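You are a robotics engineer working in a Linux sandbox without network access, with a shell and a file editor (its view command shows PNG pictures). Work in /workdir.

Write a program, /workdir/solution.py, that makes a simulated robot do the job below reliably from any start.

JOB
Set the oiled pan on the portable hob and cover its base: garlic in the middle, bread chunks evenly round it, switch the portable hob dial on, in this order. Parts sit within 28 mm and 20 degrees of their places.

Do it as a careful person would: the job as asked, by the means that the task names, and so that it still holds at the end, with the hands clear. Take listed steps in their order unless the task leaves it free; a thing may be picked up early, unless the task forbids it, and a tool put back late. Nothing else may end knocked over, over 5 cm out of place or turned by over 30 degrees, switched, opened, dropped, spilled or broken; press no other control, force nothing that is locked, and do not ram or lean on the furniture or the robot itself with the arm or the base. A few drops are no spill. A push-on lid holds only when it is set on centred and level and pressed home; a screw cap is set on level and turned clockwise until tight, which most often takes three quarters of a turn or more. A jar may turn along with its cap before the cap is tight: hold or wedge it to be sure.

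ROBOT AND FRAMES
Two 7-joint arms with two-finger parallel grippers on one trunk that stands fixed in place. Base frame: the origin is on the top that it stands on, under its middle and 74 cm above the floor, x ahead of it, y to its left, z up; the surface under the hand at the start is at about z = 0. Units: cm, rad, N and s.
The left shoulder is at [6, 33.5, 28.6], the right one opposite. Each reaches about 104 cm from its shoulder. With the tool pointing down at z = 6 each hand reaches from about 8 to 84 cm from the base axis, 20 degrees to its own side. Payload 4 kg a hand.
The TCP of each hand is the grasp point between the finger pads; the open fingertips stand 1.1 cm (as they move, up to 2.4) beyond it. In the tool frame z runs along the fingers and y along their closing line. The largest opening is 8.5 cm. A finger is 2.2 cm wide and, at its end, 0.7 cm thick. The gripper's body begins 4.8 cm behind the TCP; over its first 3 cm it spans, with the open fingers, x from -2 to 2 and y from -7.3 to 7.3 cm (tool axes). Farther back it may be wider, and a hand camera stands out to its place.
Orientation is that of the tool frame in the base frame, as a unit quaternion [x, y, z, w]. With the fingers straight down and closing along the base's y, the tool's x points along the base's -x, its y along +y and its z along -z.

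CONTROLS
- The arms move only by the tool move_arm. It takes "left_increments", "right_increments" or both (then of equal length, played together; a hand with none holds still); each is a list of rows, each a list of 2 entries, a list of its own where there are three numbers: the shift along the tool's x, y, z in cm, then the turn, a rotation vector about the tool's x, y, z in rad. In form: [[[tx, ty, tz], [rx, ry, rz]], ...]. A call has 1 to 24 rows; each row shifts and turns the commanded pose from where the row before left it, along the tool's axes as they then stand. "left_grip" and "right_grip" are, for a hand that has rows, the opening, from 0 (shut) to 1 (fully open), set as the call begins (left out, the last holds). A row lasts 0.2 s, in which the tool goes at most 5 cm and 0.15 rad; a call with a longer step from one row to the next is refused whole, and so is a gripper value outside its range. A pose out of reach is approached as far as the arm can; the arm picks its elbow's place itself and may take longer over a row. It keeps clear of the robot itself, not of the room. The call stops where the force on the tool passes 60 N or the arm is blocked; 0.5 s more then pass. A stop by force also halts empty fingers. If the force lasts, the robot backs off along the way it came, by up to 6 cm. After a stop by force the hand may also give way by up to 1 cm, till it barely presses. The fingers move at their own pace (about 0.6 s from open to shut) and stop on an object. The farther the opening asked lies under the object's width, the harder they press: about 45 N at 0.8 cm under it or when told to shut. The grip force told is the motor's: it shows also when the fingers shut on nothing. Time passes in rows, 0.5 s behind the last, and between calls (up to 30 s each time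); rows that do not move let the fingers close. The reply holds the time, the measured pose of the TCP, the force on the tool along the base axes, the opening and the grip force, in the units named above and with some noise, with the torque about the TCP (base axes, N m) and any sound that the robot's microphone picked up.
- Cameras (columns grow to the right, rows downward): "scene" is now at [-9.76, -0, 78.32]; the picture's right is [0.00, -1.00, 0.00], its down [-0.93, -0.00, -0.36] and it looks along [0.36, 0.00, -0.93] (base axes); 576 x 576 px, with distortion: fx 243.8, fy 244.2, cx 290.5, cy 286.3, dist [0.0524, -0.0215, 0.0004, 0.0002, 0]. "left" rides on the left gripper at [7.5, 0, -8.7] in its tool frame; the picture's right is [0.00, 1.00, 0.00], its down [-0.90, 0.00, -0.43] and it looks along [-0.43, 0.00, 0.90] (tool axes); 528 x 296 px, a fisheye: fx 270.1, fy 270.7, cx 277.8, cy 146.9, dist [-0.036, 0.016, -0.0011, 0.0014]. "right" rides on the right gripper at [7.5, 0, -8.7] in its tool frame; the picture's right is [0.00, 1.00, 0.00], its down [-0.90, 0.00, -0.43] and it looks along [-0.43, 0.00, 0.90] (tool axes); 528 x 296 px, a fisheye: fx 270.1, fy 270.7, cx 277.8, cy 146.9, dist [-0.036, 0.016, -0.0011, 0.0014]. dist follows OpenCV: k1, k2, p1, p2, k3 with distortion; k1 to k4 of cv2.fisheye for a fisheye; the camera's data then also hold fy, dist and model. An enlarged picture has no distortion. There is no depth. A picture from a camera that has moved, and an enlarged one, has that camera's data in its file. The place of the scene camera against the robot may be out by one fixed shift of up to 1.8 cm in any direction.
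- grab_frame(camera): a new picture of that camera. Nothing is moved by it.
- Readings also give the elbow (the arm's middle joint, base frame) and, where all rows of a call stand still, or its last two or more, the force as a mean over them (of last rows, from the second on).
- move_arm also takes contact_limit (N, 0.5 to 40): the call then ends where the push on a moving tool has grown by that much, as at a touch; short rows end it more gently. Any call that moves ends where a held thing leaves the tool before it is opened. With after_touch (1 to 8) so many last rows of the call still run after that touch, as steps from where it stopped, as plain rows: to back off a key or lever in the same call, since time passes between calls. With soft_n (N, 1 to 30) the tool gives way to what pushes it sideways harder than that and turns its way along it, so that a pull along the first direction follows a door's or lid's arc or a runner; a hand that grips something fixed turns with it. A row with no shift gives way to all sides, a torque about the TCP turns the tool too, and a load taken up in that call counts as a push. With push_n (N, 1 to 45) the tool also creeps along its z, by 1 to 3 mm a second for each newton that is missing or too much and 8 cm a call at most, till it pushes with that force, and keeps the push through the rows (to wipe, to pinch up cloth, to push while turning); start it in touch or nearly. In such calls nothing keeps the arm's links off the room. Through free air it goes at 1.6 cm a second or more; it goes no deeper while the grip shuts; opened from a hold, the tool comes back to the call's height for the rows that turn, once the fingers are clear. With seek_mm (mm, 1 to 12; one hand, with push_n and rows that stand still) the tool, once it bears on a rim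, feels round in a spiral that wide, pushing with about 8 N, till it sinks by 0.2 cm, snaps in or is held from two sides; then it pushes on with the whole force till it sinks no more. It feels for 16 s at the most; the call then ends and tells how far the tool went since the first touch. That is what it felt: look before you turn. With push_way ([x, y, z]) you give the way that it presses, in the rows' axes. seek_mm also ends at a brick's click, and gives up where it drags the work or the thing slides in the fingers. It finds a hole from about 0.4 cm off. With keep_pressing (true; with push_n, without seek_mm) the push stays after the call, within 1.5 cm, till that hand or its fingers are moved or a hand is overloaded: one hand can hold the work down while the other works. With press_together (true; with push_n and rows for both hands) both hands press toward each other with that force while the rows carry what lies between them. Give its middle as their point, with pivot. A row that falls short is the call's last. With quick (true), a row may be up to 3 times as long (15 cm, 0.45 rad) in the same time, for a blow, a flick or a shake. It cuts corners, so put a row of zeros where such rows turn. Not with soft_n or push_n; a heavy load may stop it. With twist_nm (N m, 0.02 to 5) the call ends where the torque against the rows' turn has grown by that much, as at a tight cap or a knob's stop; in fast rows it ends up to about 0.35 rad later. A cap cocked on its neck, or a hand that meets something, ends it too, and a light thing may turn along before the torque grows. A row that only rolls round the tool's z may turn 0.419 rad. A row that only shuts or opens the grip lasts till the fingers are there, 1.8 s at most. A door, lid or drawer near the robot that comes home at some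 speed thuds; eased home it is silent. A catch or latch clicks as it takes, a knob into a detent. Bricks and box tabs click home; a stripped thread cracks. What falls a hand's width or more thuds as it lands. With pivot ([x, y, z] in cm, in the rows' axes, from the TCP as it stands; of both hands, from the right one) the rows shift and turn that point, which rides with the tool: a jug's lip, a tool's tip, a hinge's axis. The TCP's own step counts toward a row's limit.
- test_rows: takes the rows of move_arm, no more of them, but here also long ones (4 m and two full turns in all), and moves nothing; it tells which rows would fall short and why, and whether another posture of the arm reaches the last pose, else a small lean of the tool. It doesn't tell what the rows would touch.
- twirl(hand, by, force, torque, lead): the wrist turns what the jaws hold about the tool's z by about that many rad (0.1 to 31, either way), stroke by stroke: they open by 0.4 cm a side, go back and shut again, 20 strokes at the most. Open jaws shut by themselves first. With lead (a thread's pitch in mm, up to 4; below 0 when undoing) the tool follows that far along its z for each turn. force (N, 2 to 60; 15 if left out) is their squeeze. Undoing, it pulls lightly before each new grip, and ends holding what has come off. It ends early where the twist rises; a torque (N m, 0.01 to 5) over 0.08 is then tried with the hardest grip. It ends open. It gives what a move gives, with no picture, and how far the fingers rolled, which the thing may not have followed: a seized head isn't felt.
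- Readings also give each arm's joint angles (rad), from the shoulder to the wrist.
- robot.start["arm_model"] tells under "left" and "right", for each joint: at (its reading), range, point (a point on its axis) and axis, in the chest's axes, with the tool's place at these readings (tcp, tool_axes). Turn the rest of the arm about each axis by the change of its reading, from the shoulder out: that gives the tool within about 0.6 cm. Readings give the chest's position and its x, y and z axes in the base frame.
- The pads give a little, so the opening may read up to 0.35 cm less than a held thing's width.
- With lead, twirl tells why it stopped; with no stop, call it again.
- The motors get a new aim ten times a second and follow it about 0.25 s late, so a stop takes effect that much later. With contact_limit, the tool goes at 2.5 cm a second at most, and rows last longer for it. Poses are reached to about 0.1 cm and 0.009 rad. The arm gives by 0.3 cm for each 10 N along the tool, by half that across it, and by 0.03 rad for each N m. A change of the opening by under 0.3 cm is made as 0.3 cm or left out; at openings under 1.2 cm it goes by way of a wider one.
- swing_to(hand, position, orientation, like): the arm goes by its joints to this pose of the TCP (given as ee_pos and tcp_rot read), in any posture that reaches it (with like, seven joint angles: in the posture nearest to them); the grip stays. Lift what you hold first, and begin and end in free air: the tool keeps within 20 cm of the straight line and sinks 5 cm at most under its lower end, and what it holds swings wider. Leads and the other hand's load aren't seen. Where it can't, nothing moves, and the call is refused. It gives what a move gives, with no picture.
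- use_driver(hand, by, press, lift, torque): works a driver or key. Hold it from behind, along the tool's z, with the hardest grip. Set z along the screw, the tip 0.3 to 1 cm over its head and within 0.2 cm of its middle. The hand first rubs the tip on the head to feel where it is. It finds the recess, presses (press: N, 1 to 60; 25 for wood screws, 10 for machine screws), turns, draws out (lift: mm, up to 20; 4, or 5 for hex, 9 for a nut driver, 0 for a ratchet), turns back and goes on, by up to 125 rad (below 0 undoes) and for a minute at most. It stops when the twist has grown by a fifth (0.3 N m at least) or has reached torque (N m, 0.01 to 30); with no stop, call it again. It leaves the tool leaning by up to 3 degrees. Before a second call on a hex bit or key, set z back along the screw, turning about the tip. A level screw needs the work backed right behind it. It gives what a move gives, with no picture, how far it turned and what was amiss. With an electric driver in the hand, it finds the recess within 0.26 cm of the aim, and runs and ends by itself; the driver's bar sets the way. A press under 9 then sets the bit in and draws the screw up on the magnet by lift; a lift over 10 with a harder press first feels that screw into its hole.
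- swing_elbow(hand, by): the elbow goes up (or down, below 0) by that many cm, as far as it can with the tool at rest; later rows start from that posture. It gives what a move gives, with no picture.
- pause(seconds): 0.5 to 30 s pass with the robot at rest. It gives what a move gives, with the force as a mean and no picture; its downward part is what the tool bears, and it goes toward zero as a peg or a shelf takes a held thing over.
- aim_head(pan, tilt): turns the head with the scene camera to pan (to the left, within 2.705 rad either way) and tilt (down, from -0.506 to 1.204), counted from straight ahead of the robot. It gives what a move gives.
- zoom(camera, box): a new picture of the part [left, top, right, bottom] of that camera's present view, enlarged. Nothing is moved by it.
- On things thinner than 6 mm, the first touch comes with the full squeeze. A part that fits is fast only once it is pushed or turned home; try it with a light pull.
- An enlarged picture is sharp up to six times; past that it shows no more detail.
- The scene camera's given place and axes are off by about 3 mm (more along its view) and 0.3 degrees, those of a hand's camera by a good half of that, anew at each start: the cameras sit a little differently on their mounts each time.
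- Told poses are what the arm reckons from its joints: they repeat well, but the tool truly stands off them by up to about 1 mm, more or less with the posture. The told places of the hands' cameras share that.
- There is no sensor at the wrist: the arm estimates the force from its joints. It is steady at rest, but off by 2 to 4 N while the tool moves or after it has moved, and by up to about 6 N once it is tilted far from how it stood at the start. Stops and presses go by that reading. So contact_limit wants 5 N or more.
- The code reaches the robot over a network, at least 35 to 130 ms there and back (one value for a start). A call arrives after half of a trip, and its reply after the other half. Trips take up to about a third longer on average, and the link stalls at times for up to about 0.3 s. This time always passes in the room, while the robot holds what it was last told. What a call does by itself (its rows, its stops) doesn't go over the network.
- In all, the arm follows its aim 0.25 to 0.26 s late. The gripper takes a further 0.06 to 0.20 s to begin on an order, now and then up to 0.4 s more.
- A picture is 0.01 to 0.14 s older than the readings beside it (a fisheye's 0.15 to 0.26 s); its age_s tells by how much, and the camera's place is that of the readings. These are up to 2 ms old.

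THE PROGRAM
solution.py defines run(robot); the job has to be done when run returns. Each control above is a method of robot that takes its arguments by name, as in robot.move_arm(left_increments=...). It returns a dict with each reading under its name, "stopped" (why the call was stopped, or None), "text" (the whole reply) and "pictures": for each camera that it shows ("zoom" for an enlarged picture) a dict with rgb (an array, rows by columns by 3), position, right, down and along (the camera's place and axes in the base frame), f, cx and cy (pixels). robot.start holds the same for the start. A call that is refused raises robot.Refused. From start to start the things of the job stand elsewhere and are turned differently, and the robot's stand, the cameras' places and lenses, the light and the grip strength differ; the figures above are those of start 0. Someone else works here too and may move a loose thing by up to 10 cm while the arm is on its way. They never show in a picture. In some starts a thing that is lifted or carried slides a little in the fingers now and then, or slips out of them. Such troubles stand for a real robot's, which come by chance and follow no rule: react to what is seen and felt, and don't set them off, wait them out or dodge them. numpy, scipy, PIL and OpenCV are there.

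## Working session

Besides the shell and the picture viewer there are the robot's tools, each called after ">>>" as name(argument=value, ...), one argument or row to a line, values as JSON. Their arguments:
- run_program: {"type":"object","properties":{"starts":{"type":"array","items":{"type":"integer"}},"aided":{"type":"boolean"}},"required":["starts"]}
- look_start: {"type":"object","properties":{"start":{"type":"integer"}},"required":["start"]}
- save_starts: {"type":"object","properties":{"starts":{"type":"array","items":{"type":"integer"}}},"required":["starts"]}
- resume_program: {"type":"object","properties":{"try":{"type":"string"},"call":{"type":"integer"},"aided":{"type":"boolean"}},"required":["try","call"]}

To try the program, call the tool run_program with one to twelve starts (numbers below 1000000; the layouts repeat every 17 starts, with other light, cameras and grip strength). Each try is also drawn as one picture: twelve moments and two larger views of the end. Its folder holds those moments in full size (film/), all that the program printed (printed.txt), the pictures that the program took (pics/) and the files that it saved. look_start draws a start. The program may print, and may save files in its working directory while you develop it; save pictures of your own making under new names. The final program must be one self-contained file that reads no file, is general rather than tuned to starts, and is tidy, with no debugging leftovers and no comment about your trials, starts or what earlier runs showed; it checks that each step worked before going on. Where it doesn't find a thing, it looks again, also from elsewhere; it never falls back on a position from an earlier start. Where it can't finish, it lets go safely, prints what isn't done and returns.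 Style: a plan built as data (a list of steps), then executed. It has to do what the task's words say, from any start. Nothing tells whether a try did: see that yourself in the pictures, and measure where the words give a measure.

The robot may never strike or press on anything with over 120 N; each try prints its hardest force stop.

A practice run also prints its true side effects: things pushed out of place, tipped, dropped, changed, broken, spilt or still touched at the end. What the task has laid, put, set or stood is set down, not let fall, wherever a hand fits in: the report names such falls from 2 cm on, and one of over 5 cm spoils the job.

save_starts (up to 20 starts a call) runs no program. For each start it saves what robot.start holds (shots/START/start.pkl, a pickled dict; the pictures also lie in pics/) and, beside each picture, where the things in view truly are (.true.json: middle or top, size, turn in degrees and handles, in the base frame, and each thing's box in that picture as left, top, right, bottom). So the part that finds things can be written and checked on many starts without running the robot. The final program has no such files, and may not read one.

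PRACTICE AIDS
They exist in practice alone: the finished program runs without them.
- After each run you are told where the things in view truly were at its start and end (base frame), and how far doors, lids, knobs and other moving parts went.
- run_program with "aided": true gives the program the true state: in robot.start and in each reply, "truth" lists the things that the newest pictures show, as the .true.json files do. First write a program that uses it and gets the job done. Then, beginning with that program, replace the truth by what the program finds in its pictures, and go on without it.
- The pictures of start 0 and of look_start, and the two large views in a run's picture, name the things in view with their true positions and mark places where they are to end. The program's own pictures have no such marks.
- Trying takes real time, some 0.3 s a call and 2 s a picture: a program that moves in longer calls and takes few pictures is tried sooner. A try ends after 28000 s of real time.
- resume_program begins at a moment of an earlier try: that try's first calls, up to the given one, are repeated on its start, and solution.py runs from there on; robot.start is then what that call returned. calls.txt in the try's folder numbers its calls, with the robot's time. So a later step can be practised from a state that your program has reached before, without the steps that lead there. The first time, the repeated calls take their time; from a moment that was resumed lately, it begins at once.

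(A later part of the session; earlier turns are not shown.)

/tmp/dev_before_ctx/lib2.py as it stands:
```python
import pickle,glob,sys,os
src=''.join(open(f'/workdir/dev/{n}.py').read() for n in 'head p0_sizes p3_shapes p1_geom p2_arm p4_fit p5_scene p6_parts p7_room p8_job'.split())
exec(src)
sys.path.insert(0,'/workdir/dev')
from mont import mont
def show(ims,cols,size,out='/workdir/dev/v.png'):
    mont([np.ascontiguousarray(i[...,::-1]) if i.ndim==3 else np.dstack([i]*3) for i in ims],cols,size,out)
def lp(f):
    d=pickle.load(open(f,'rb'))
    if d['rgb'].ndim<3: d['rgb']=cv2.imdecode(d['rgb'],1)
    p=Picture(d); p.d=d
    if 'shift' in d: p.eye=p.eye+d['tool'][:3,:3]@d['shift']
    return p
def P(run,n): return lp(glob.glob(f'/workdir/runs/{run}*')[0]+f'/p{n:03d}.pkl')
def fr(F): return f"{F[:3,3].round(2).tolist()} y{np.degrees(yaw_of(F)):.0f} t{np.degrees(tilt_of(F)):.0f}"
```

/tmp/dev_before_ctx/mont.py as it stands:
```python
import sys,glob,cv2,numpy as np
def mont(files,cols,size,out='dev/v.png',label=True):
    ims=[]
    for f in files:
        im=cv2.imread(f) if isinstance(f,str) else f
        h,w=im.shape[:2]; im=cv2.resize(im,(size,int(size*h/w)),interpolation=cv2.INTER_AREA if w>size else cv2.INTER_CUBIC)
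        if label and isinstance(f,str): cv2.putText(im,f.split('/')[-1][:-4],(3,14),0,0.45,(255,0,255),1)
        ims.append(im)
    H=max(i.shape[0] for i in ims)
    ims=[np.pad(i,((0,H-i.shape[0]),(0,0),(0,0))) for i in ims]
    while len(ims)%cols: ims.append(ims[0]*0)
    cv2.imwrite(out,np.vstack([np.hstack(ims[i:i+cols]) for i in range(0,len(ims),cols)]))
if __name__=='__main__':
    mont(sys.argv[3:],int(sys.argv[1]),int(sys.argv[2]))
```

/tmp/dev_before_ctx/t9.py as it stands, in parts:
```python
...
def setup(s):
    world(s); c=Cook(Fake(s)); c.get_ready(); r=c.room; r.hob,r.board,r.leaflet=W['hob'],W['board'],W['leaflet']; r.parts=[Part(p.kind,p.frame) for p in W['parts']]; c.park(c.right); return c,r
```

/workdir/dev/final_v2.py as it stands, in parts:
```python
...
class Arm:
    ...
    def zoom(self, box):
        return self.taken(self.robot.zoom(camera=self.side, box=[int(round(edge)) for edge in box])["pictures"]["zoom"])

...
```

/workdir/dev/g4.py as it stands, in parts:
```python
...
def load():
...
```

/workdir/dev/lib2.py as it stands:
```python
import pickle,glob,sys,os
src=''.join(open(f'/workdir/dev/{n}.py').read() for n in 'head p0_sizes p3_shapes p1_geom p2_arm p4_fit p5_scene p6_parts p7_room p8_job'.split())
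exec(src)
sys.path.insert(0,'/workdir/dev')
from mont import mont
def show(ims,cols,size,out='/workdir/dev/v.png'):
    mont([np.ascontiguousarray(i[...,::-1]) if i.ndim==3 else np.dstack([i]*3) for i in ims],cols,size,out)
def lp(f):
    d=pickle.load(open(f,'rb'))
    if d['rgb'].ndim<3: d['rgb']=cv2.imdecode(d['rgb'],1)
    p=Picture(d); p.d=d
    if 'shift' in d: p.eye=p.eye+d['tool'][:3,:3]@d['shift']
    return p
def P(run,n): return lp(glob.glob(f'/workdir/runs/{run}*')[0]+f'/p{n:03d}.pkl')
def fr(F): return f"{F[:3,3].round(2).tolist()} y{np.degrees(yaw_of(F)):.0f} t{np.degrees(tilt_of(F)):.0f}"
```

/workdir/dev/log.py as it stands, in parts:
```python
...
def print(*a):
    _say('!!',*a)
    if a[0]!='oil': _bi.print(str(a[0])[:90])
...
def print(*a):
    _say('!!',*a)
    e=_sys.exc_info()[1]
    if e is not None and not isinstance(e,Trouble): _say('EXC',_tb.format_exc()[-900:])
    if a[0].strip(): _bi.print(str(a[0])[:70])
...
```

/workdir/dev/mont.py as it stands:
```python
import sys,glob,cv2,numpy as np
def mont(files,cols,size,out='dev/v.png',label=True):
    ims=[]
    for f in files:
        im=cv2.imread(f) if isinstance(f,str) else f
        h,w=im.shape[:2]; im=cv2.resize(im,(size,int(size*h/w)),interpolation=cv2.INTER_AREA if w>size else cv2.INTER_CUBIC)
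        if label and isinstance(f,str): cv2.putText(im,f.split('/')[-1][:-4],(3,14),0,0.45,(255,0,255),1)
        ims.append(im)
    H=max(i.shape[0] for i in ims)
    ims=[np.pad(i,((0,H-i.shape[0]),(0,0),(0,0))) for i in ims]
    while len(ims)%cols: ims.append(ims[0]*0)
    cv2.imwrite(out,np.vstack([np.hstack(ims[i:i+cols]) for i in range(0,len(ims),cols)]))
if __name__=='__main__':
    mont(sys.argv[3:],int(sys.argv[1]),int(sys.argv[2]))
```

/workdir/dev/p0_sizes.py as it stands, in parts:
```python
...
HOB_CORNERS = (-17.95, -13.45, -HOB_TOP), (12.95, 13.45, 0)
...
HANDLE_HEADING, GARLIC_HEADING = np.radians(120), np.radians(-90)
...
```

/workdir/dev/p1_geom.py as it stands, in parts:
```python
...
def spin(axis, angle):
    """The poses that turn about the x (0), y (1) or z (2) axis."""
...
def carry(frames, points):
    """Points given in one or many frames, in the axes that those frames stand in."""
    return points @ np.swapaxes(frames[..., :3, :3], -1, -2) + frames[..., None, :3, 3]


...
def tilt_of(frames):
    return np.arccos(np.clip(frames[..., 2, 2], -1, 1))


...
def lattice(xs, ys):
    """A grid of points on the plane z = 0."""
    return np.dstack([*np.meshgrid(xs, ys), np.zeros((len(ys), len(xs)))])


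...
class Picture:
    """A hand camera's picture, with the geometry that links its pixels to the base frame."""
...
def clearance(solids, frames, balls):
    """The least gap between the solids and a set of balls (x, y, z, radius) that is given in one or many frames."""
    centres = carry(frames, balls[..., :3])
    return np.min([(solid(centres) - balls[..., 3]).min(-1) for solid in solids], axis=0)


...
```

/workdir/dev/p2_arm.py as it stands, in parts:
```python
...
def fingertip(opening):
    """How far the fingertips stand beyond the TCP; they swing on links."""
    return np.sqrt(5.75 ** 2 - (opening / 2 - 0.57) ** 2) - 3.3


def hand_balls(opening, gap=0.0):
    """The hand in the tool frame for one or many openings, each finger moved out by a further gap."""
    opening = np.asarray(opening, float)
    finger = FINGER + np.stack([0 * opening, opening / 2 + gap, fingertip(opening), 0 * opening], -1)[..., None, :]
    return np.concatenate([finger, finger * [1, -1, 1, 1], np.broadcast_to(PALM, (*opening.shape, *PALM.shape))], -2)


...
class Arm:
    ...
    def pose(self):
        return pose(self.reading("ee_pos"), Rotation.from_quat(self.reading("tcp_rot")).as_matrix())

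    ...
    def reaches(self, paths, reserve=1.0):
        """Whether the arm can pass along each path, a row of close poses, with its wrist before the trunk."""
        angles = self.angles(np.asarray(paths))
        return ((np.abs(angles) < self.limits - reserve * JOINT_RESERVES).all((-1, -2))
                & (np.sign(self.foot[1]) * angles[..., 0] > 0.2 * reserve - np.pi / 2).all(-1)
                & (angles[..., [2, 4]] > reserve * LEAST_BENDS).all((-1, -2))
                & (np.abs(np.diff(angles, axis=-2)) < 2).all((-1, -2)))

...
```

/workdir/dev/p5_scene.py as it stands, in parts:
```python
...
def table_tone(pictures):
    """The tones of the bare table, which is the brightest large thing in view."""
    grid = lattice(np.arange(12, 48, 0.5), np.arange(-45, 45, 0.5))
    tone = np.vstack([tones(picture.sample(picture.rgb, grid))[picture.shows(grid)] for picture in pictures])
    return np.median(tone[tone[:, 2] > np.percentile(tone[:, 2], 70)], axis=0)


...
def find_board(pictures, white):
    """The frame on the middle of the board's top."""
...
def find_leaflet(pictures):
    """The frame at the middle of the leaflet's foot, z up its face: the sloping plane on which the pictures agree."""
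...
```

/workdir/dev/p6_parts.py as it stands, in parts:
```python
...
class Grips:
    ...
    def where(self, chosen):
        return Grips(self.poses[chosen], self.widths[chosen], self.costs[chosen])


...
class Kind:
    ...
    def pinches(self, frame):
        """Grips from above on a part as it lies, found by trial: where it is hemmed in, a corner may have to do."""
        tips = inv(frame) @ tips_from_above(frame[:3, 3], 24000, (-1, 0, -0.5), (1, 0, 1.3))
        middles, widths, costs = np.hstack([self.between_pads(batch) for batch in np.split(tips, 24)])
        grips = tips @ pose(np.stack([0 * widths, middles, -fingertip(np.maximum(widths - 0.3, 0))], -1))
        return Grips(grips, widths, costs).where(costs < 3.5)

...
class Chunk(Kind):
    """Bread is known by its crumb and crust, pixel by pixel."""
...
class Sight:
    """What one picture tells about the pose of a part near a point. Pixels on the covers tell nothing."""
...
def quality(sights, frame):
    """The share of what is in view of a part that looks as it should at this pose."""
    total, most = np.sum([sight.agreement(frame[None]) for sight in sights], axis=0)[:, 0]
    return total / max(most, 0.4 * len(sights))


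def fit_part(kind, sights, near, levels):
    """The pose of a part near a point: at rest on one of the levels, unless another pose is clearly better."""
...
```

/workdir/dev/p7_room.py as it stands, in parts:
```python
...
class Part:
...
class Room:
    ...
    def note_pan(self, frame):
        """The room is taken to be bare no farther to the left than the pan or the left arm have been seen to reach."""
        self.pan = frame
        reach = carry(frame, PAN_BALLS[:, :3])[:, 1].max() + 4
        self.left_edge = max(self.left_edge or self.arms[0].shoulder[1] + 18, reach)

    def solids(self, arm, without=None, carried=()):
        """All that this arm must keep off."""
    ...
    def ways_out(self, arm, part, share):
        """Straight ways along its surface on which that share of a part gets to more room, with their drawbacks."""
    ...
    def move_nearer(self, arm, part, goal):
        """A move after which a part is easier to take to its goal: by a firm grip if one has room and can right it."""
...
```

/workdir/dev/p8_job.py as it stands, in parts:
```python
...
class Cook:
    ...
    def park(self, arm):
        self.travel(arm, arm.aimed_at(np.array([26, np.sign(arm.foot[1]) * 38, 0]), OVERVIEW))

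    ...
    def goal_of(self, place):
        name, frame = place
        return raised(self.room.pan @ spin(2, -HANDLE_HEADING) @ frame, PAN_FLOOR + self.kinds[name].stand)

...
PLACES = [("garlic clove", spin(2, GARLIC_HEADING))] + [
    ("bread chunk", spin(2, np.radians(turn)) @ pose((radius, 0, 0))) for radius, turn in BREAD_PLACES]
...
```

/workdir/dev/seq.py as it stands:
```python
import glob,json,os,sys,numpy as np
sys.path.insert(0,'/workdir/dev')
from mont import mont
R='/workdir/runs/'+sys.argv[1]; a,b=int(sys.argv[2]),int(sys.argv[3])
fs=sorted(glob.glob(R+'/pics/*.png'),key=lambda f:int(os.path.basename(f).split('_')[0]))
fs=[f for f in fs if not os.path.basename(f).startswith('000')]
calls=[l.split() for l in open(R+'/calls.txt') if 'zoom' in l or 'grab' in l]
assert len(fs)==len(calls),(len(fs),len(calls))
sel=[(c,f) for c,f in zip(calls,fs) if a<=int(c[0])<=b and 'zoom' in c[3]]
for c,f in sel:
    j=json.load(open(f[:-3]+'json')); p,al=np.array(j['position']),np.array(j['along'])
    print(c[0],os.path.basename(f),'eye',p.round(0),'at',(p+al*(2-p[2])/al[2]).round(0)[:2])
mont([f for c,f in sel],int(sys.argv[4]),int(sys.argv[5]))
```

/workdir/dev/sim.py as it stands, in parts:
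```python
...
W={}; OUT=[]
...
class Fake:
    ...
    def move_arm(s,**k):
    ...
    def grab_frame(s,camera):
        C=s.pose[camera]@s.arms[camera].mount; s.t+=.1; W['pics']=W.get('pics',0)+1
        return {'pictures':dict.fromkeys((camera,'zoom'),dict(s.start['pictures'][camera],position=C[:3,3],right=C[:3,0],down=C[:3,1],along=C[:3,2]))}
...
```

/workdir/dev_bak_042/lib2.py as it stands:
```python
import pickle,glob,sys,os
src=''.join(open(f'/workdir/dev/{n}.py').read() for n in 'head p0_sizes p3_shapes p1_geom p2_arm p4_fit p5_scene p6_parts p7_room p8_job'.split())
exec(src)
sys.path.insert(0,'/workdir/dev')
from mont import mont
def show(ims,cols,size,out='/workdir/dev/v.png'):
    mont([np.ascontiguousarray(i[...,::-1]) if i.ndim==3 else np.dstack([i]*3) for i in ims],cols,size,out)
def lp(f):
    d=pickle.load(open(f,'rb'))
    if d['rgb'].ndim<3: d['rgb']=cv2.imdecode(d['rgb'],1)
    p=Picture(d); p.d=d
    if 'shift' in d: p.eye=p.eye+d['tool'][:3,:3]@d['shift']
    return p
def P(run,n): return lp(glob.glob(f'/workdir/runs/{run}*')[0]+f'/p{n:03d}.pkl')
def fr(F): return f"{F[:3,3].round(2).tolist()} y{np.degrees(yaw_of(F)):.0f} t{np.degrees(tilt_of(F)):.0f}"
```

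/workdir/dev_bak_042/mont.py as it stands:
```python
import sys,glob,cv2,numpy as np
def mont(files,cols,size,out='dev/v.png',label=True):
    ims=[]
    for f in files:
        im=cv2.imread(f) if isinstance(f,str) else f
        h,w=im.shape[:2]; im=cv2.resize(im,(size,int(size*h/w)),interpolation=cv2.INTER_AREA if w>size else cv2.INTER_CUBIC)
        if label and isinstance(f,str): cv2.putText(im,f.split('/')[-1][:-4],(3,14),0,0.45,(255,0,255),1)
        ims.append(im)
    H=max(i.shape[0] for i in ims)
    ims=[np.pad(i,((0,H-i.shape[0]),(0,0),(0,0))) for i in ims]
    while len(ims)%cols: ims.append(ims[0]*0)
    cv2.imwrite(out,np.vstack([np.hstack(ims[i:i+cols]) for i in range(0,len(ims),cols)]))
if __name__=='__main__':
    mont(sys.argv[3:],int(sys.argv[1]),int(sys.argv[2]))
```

```bash
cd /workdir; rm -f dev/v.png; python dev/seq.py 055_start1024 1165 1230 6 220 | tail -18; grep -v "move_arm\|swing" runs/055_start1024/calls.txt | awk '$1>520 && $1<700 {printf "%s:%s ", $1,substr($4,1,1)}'
```

```text
1166 1230_zoom.png eye [ 49. -21.  23.] at [53. -0.]
1170 1234_zoom.png eye [38. -7. 23.] at [59. -7.]
1173 1237_zoom.png eye [59. -5. 26.] at [47. -9.]
1177 1242_zoom.png eye [46. -0. 22.] at [55. -5.]
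1191 1256_zoom.png eye [34.  8. 44.] at [26.  8.]
1194 1259_zoom.png eye [44.  8. 44.] at [36.  8.]
1197 1262_zoom.png eye [ 28. -12.  44.] at [ 14. -12.]
1201 1266_zoom.png eye [ 29. -38.  43.] at [ 13. -38.]
1204 1269_zoom.png eye [ 42. -38.  44.] at [ 34. -38.]
1207 1272_zoom.png eye [ 42. -12.  44.] at [ 34. -12.]
1209 1274_zoom.png eye [52. -8. 27.] at [47. -8.]
1211 1276_zoom.png eye [ 49. -21.  23.] at [53. -0.]
1215 1280_zoom.png eye [38. -7. 23.] at [59. -7.]
1219 1284_zoom.png eye [59. -5. 26.] at [47. -9.]
1222 1287_zoom.png eye [46. -1. 22.] at [56. -5.]
524:z 526:z 528:z 533:z 555:z 558:z 561:z 588:z 590:z 592:z 596:z 599:z 605:g 607:g 609:g 610:z 612:g 613:z 615:g 616:z 619:g 620:z 622:g 623:z 625:g 626:z 628:z 630:z 634:z 637:z 644:g 646:g 648:g 649:z 651:g 652:z 654:g 655:z 658:g 659:z 661:g 662:z 664:g 665:z 667:z 669:z 673:z 676:z 682:g 684:g 686:g 687:z 689:g 690:z 692:g 693:z 696:g 697:z 699:g 
```

View /workdir/dev/v.png

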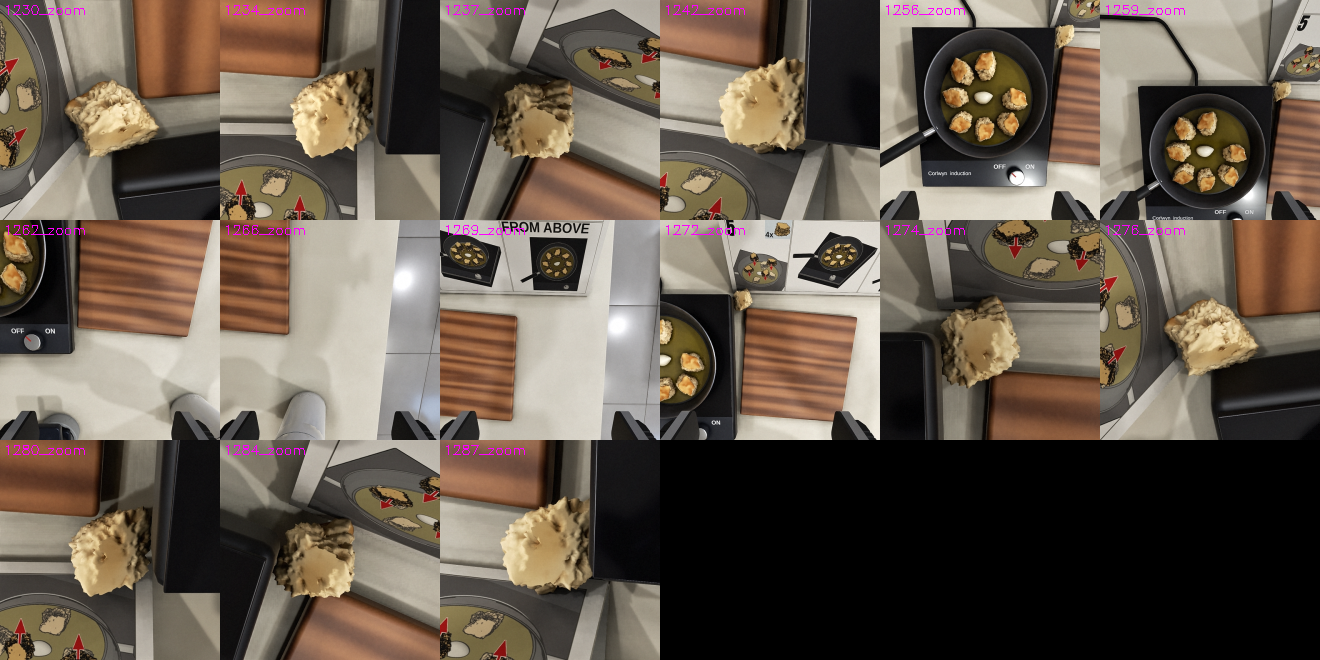

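```bash
cd /workdir && cat dev/cover.py; grep -n "class Picture" -A14 dev/p1_geom.py; grep -n "def find_leaflet" -A22 dev/p5_scene.py; grep -n "def polished" -A16 dev/p4_fit.py
```

```text
__name__='x'
exec(open('/workdir/dev/t9.py').read())
def case(n):
    rng=np.random.default_rng(n); s=int(rng.integers(17)); c,r=setup(s); OUT.clear()
    r.note_pan(W['pan']); W['pan']=r.hob@spin(2,HANDLE_HEADING); r.note_pan(W['pan']); c.park(c.left); c.white={c.left:0,c.right:0}
    G=[p for p in W['parts'] if p.kind.name[0]=='g']; B=[p for p in W['parts'] if p.kind.name[0]=='b']; rng.shuffle(B); order=G+B
    k=0 if n%3==0 else int(rng.integers(1,9))
    for p,pl in zip(order[:k],PLACES): p.frame=c.goal_of(pl)
    p=order[k]; a=p.frame[:3,3]; at=a+rng.random()**1.3*(c.goal_of(PLACES[k])[:3,3]-a)+rng.normal(0,7,3)
    if len(sys.argv)>3: at=r.hob[:3,3]+[rng.uniform(-14,8),-14.7,0]
    F=pose([*at[:2],16],Rotation.random(random_state=n).as_matrix())
    p.frame=settle(r,p,F,rng); 
    if tilt_of(p.frame)<.3: land(c,p,p.frame)
    r.parts=[Part(q.kind,q.frame) for q in W['parts']]; c.surveyed=True
    head=f"{n} s{s} k{k} hob{r.hob[:2,3].round().tolist()} {p.kind.name[0]} {p.frame[:3,3].round(1).tolist()} t{np.degrees(tilt_of(p.frame)):.0f}"
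    ch=Room.choose; Room.choose=lambda r,arm,parts,goal,cr:min(parts,key=lambda q:length((q.frame-p.frame)[:3,3])); t=time.time(); ok='FAIL'
    for _ in range(2):
        try: c.lay(PLACES[k]); ok='ok'; break
        except Trouble as e: OUT.append('!'+str(e)[:50]); c.let_go()
    Room.choose=ch
    pr(ok,head,f'{time.time()-t:.0f}s |',' | '.join(OUT)[:330],flush=True)
for n in (range(int(sys.argv[1]),int(sys.argv[2])) if sys.argv[1]!="l" else eval(sys.argv[2])): case(n)
90:class Picture:
91-    """A hand camera's picture, with the geometry that links its pixels to the base frame."""
92-
93-    def __init__(self, data):
94-        self.rgb = data.get("rgb")
95-        self.eye = np.array(data["position"], float)
96-        self.axes = np.array([data["right"], data["down"], data["along"]], float)
97-        self.focal = np.array([data["f"], data.get("fy", data["f"])])
98-        self.middle = np.array([data["cx"], data["cy"]])
99-        self.bend = data["dist"] if data.get("model") == "fisheye" else None
100-
101-    def pixels(self, points):
102-        local = (points - self.eye) @ self.axes.T
103-        if self.bend is None:
104-            return self.middle + self.focal * local[..., :2] / local[..., 2:]
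92:def find_leaflet(pictures):
93-    """The frame at the middle of the leaflet's foot, z up its face: the sloping plane on which the pictures agree."""
94-    face = np.roll(lattice(np.arange(-70, 50, 0.25), np.arange(0.5, 9, 0.25)), 1, axis=-1)
95-    window = np.ones(int(8 * LEAFLET_HALF))
96-    best = None, 0.0
97-    for ahead in np.arange(38, 68, 0.4):
98-        for yaw in np.linspace(-0.12, 0.12, 9):
99-            frame = upright((ahead, -25, 0), yaw) @ spin(1, LEAFLET_LEAN) @ pose((0, 25, 0))
100-            points = carry(frame, face)
101-            layers = [tones(picture.sample(picture.rgb, points))[..., 2] for picture in pictures]
102-            layers = np.array([np.tanh(6 * (layer - blurred(layer, 2.5))) * picture.shows(points, 3)
103-                               for layer, picture in zip(layers, pictures)])
104-            agree = np.convolve((layers.sum(0) ** 2 - (layers ** 2).sum(0)).mean(0), window / len(window), "same")
105-            if agree.max() > best[1]:
106-                best = frame @ pose((0, face[0, agree.argmax(), 1], 0)), agree.max()
107-    return best[0] if best[1] > 0.2 else None
80:def polished(score, frames, spread, rounds=14):
81-    """The frames moved uphill on a score by a narrowing random search, with their scores."""
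82-    random = np.random.default_rng(0)
83-    for narrow in 0.82 ** np.arange(rounds):
84-        steps = random.normal(size=(len(frames), 48, 6)) * narrow * np.array(spread)
85-        ranks = np.argsort(-score(jittered(frames, steps).reshape(-1, 4, 4)).reshape(len(frames), -1))
86-        frames = jittered(frames, np.take_along_axis(steps, ranks[:, :6, None], 1).mean(1, keepdims=True))[:, 0]
87-    return frames, score(frames)
88-
89-
90-def edge_field(rgb):
91-    """For each pixel the doubled direction of the edge through it; faint and stark edges count nearly alike."""
92-    across, down = slopes(blurred(np.sqrt(rgb.astype(np.float32)), 0.8))
93-    energy = (across ** 2 + down ** 2).sum(-1)
94-    field = np.dstack([(down ** 2 - across ** 2).sum(-1), -2 * (across * down).sum(-1)])
95-    return blurred(field / (0.4 * energy + 0.8 * blurred(energy, 3) + 0.01)[..., None], 1.5) * 1.4
96-
```

```bash
cd /workdir && cat > dev/k1.py <<'E'
__name__='x'
_src=open('/workdir/dev/lib2.py').read(); exec(_src)
import json
def ld(f):
    j=json.load(open(f[:-3]+'json')); j['rgb']=cv2.imread(f)[...,::-1]; return Picture(j)
R='/workdir/runs/055_start1024/pics/'
wide=[ld(R+f'{n}_right.png') for n in (1255,1258,1261,1265,1268,1271)]
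for w in wide: w.rgb=w.rgb[:190]
white=table_tone(wide); board=find_board(wide,white); leaf=find_leaflet([w for w in wide if w.eye[0]>35])
print('board',fr(board),'leaflet',fr(leaf))
K=Chunk(); near=np.array([51.6,-7.2,1.8]); hob=pose([38.85,8.45,5.2])
(x0,y0,_),(x1,y1,_)=HOB_CORNERS; cov=[carry(hob,lattice(np.linspace(x0,x1,9),np.linspace(y0,y1,9)).reshape(-1,3))]
out=[]
for ns in ((1230,1234,1237,1242),(1274,1276,1280,1284)):
    S=[Sight(K,ld(R+f'{n}_zoom.png'),white,near,cov) for n in ns]; F=fit_part(K,S,near,[0.0]); print(fr(F),quality(S,F)); out.append(F)
    C=carry(F,K.corners); print(C.min(0).round(2),C.max(0).round(2))
pickle.dump(dict(board=board,leaf=leaf,hob=hob,F=out),open('/workdir/dev/k1.pkl','wb'))
E
python dev/k1.py
```

```text
board [37.5, -18.35, 1.6] y86 t0 leaflet [52.82, -24.25, 0.0] y-2 t27
[51.8, -7.25, 1.74] y106 t147 0.9036784512448436
[49.23 -9.33 -0.29] [54.08 -5.11  4.3 ]
[51.85, -7.22, 1.69] y106 t144 0.9741495240476806
[49.28 -9.28 -0.39] [54.15 -5.03  4.31]
```

```bash
cd /workdir && cat dev/t9.py | head -30; cat > dev/k2.py <<'E'
__name__='x'
exec(open('/workdir/dev/t9.py').read())
D=pickle.load(open('/workdir/dev/k1.pkl','rb'))
c,r=setup(4); r.hob,r.board,r.leaflet=D['hob'],D['board'],D['leaf']; r.note_pan(W['pan']); r.note_pan(r.hob@spin(2,HANDLE_HEADING)); c.park(c.left)
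K=c.kinds['bread chunk']; arm=c.right
names='table trunk mast footL footR armL hob dial board leaflet edge pan'.split()
for F in D['F']:
    p=Part(K,F); r.parts=[p]; S=r.solids(arm,p); P=K.pinches(F); pr('pinches',len(P.costs),'across',(P.widths<4.5).sum())
    T=F@P.poses
    for gap in (.35,.15):
        G=np.array([clearance([s],T,hand_balls(P.widths,gap)) for s in S]); ok=arm.reaches(T[:,None]); g=np.where(ok,G.min(0),-9)
        for i in np.argsort(-g)[:4]: pr(f' gap {gap} room {g[i]:.2f} by {names[G[:,i].argmin()]} cost {P.costs[i]:.1f} w {P.widths[i]:.2f} slant {np.degrees(np.pi-tilt_of(T[i])):.0f} close {T[i,:3,1].round(2)} tip {(T[i]@[0,0,fingertip(P.widths[i]),1])[:3].round(1)}')
    pr('ways 1',[(w[-1,:3,3].round(),round(k,1)) for w,k in r.ways_out(arm,p,1.)],'ways .5',[(w[-1,:3,3].round(),round(k,1)) for w,k in r.ways_out(arm,p,.5)])
    m=r.move_nearer(arm,p,c.goal_of(PLACES[8])); pr(m and (m.cost,m.width,m.lifted))
E
python dev/k2.py
```

```text
__name__='x'
exec(open('/workdir/dev/sim.py').read()); from builtins import print as pr
def setup(s):
    world(s); c=Cook(Fake(s)); c.get_ready(); r=c.room; r.hob,r.board,r.leaflet=W['hob'],W['board'],W['leaflet']; r.parts=[Part(p.kind,p.frame) for p in W['parts']]; c.park(c.right); return c,r
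pinches 19161 across 13986
 gap 0.35 room 0.16 by leaflet cost 2.8 w 4.12 slant 5 close [0.71 0.7  0.08] tip [51.2 -6.8  2.2]
 gap 0.35 room 0.11 by board cost 3.0 w 4.21 slant 12 close [0.47 0.86 0.2 ] tip [51.9 -7.3  2.2]
 gap 0.35 room 0.09 by hob cost 2.1 w 4.33 slant 14 close [0.28 0.93 0.25] tip [52.4 -7.3  1.8]
 gap 0.35 room 0.08 by leaflet cost 2.7 w 4.19 slant 6 close [-0.73 -0.68  0.02] tip [51.1 -6.7  2.2]
 gap 0.15 room 0.16 by leaflet cost 1.4 w 3.68 slant 18 close [-0.88 -0.44 -0.16] tip [51.3 -6.6  2.4]
 gap 0.15 room 0.14 by hob cost 3.0 w 4.21 slant 12 close [0.47 0.86 0.2 ] tip [51.9 -7.3  2.2]
 gap 0.15 room 0.13 by hob cost 2.1 w 4.16 slant 1 close [-0.75 -0.67 -0.01] tip [51.1 -6.6  2. ]
 gap 0.15 room 0.12 by leaflet cost 3.1 w 3.77 slant 17 close [-0.97 -0.15 -0.18] tip [51.6 -8.   2.4]
ways 1 [(array([ -2., -28.,   0.]), np.float64(16.2))] ways .5 [(array([ -2., -28.,   0.]), np.float64(16.2)), (array([-0., -9.,  0.]), np.float64(30.2))]
(np.float64(17.469646624778484), np.float64(4.121141261035298), True)
pinches 18968 across 14089
 gap 0.35 room 0.12 by hob cost 3.0 w 4.29 slant 14 close [0.28 0.93 0.25] tip [52.4 -7.2  1.8]
 gap 0.35 room 0.11 by leaflet cost 2.8 w 4.05 slant 5 close [0.71 0.7  0.08] tip [51.3 -6.7  2.2]
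 gap 0.35 room 0.08 by hob cost 2.0 w 3.95 slant 19 close [0.42 0.86 0.28] tip [51.9 -7.3  2.2]
 gap 0.35 room 0.08 by board cost 2.2 w 3.20 slant 34 close [-0.2   0.85  0.48] tip [51.1 -7.7  1.8]
 gap 0.15 room 0.13 by hob cost 2.8 w 4.05 slant 5 close [0.71 0.7  0.08] tip [51.3 -6.7  2.2]
 gap 0.15 room 0.13 by hob cost 3.0 w 4.29 slant 14 close [0.28 0.93 0.25] tip [52.4 -7.2  1.8]
 gap 0.15 room 0.12 by hob cost 2.7 w 4.16 slant 6 close [-0.73 -0.68  0.02] tip [51.2 -6.6  2.1]
 gap 0.15 room 0.11 by leaflet cost 2.5 w 4.13 slant 1 close [-0.75 -0.67 -0.01] tip [51.1 -6.5  2. ]
ways 1 [(array([ -2., -28.,   0.]), np.float64(16.9))] ways .5 [(array([ -2., -28.,   0.]), np.float64(16.9)), (array([ -0., -11.,   0.]), np.float64(30.4))]
(np.float64(15.960849928146885), np.float64(4.0900946542210335), True)
```

```bash
cd /workdir && sed -n 1220,1230p runs/055_start1024/calls.txt | tr '\n' ' '; cat > solution.py <<'E'
import numpy as np
def run(robot):
    s=robot.start
    print({k:s.get(k) for k in ('time','right_ee_pos','right_tcp_rot','right_width','right_grasp_force','right_ft_force','right_moment','stopped')})
    r=robot.pause(seconds=1); print(r['right_ft_force'],r['right_moment'])
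    robot.grab_frame(camera='right')
    t=[t for t in robot.zoom(camera='right',box=[180,96,380,296])['truth'] if t['centre'][1]<-5]
    print(t)
    r=robot.move_arm(right_increments=[[[0,0,-1],[0,0,0]]]*2+[[[0,0,0],[0,0,0]]]*4); print(r['right_ft_force'],r['right_moment'])
    robot.zoom(camera='right',box=[180,96,380,296])
E
```

```text
1220 2458.2 s move_arm 1221 2463.6 s move_arm 1222 2463.6 s zoom 1223 2465.0 s move_arm 1224 2466.8 s move_arm 1225 2468.2 s move_arm 1226 2469.7 s move_arm 1227 2471.7 s move_arm 1228 2477.0 s move_arm 1229 2478.2 s move_arm 1230 2479.6 s move_arm 
```

>>> resume_program(
  try="055_start1024",
  call=1224,
  aided=true,
)

```text
start 1024: the program ran to its end; ended at 2470 s after 5 calls; force stops 0; side effects: none; picture: runs/056_start1024/film.png
truly, at the start (base frame, cm): oiled pan middle [38.0, 36.0, 3.3], turned 60.0 degrees; garlic clove middle [21.0, -17.0, 0.9], turned 97.0 degrees; bread chunk middle [37.9, -7.2, 3.1], turned -143.0 degrees; bread chunk middle [23.8, -36.4, 1.5], turned 83.0 degrees; bread chunk middle [33.5, -36.5, 1.5], turned -89.0 degrees; bread chunk middle [40.8, -35.8, 1.5], turned -124.0 degrees; bread chunk middle [36.5, -26.2, 3.1], turned -9.0 degrees; bread chunk middle [31.5, -18.2, 3.1], turned -38.0 degrees; bread chunk middle [44.9, -19.1, 3.1], turned 86.0 degrees; bread chunk middle [26.2, -7.2, 3.1], turned 169.0 degrees; portable hob dial middle [23.8, 1.9, 6.3], turned to 0.0 degrees (shut 0.0, open 90.0); bread board middle [37.2, -18.6, 0.8], turned -94.0 degrees; leaflet middle [62.5, -26.0, 13.3], turned -91.0 degrees
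truly, at the end (base frame, cm): oiled pan middle [35.6, 13.6, 8.5], turned -150.0 degrees; garlic clove middle [39.2, 8.5, 6.6], turned -87.0 degrees; bread chunk middle [34.5, 3.8, 7.2], turned -135.0 degrees; bread chunk middle [34.6, 12.7, 7.2], turned 137.0 degrees; bread chunk middle [44.5, 8.1, 7.2], turned -7.0 degrees; bread chunk middle [38.8, 2.7, 7.2], turned -93.0 degrees; bread chunk middle [39.2, 13.7, 7.2], turned 92.0 degrees; bread chunk middle [33.4, 8.3, 7.2], turned 179.0 degrees; bread chunk middle [51.6, -7.2, 1.8], turned 107.0 degrees; bread chunk middle [43.5, 12.4, 7.2], turned 44.0 degrees; portable hob dial middle [23.8, 1.9, 6.3], turned to 0.0 degrees (shut 0.0, open 90.0); bread board middle [37.2, -18.6, 0.8], turned -94.0 degrees; leaflet middle [62.5, -26.0, 13.3], turned -91.0 degrees
truly, parts that move: portable hob dial turns from 0 (shut) to 90 (open) degrees: 0 at the start, 0 to 0 on the way, 0 at the end
{'time': 2466.8, 'right_ee_pos': [53.05, -4.08, 7.29], 'right_tcp_rot': [-0.005, 0.995, -0.095, -0.004], 'right_width': 0.27, 'right_grasp_force': 0.1, 'right_ft_force': [-2.0, 1.8, 0.8], 'right_moment': [-0.37, -0.34, 0.24], 'stopped': "stopped in row 3 (right hand): the force on the tool changed by as much as was asked; the commanded pose now lies on the row's line, as far along as the tool got"}
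[-2.2, 1.7, -0.1] [-0.37, -0.32, 0.24]
[{'name': 'bread chunk', 'centre': [51.6, -7.2, 1.8], 'size': [4.7, 3.8, 3.0], 'yaw': 107.0, 'tilt': 147, 'foot_top_z': [-0.9, 4.5]}, {'name': 'bread board', 'centre': [37.2, -18.6, 0.8], 'size': [24.0, 24.0, 1.6], 'yaw': -94.0, 'tilt': 0, 'foot_top_z': [0.0, 1.6]}, {'name': 'leaflet', 'centre': [62.5, -26.0, 13.3], 'size': [42.0, 19.3, 26.5], 'yaw': -91.0, 'tilt': 0, 'foot_top_z': [0.0, 26.5]}]
[-3.4, 1.0, -2.5] [-0.4, -0.25, 0.23]
```

```bash
cd /workdir && cp dev/final_v2.py solution.py; rm -f dev/v.png; ls runs/056_start1024/pics | grep png | tail -4; python dev/mont.py 3 420 $(ls runs/056_start1024/pics/*.png | sort | tail -3)
```

```text
1292_right.png
1293_zoom.png
1295_zoom.png
```

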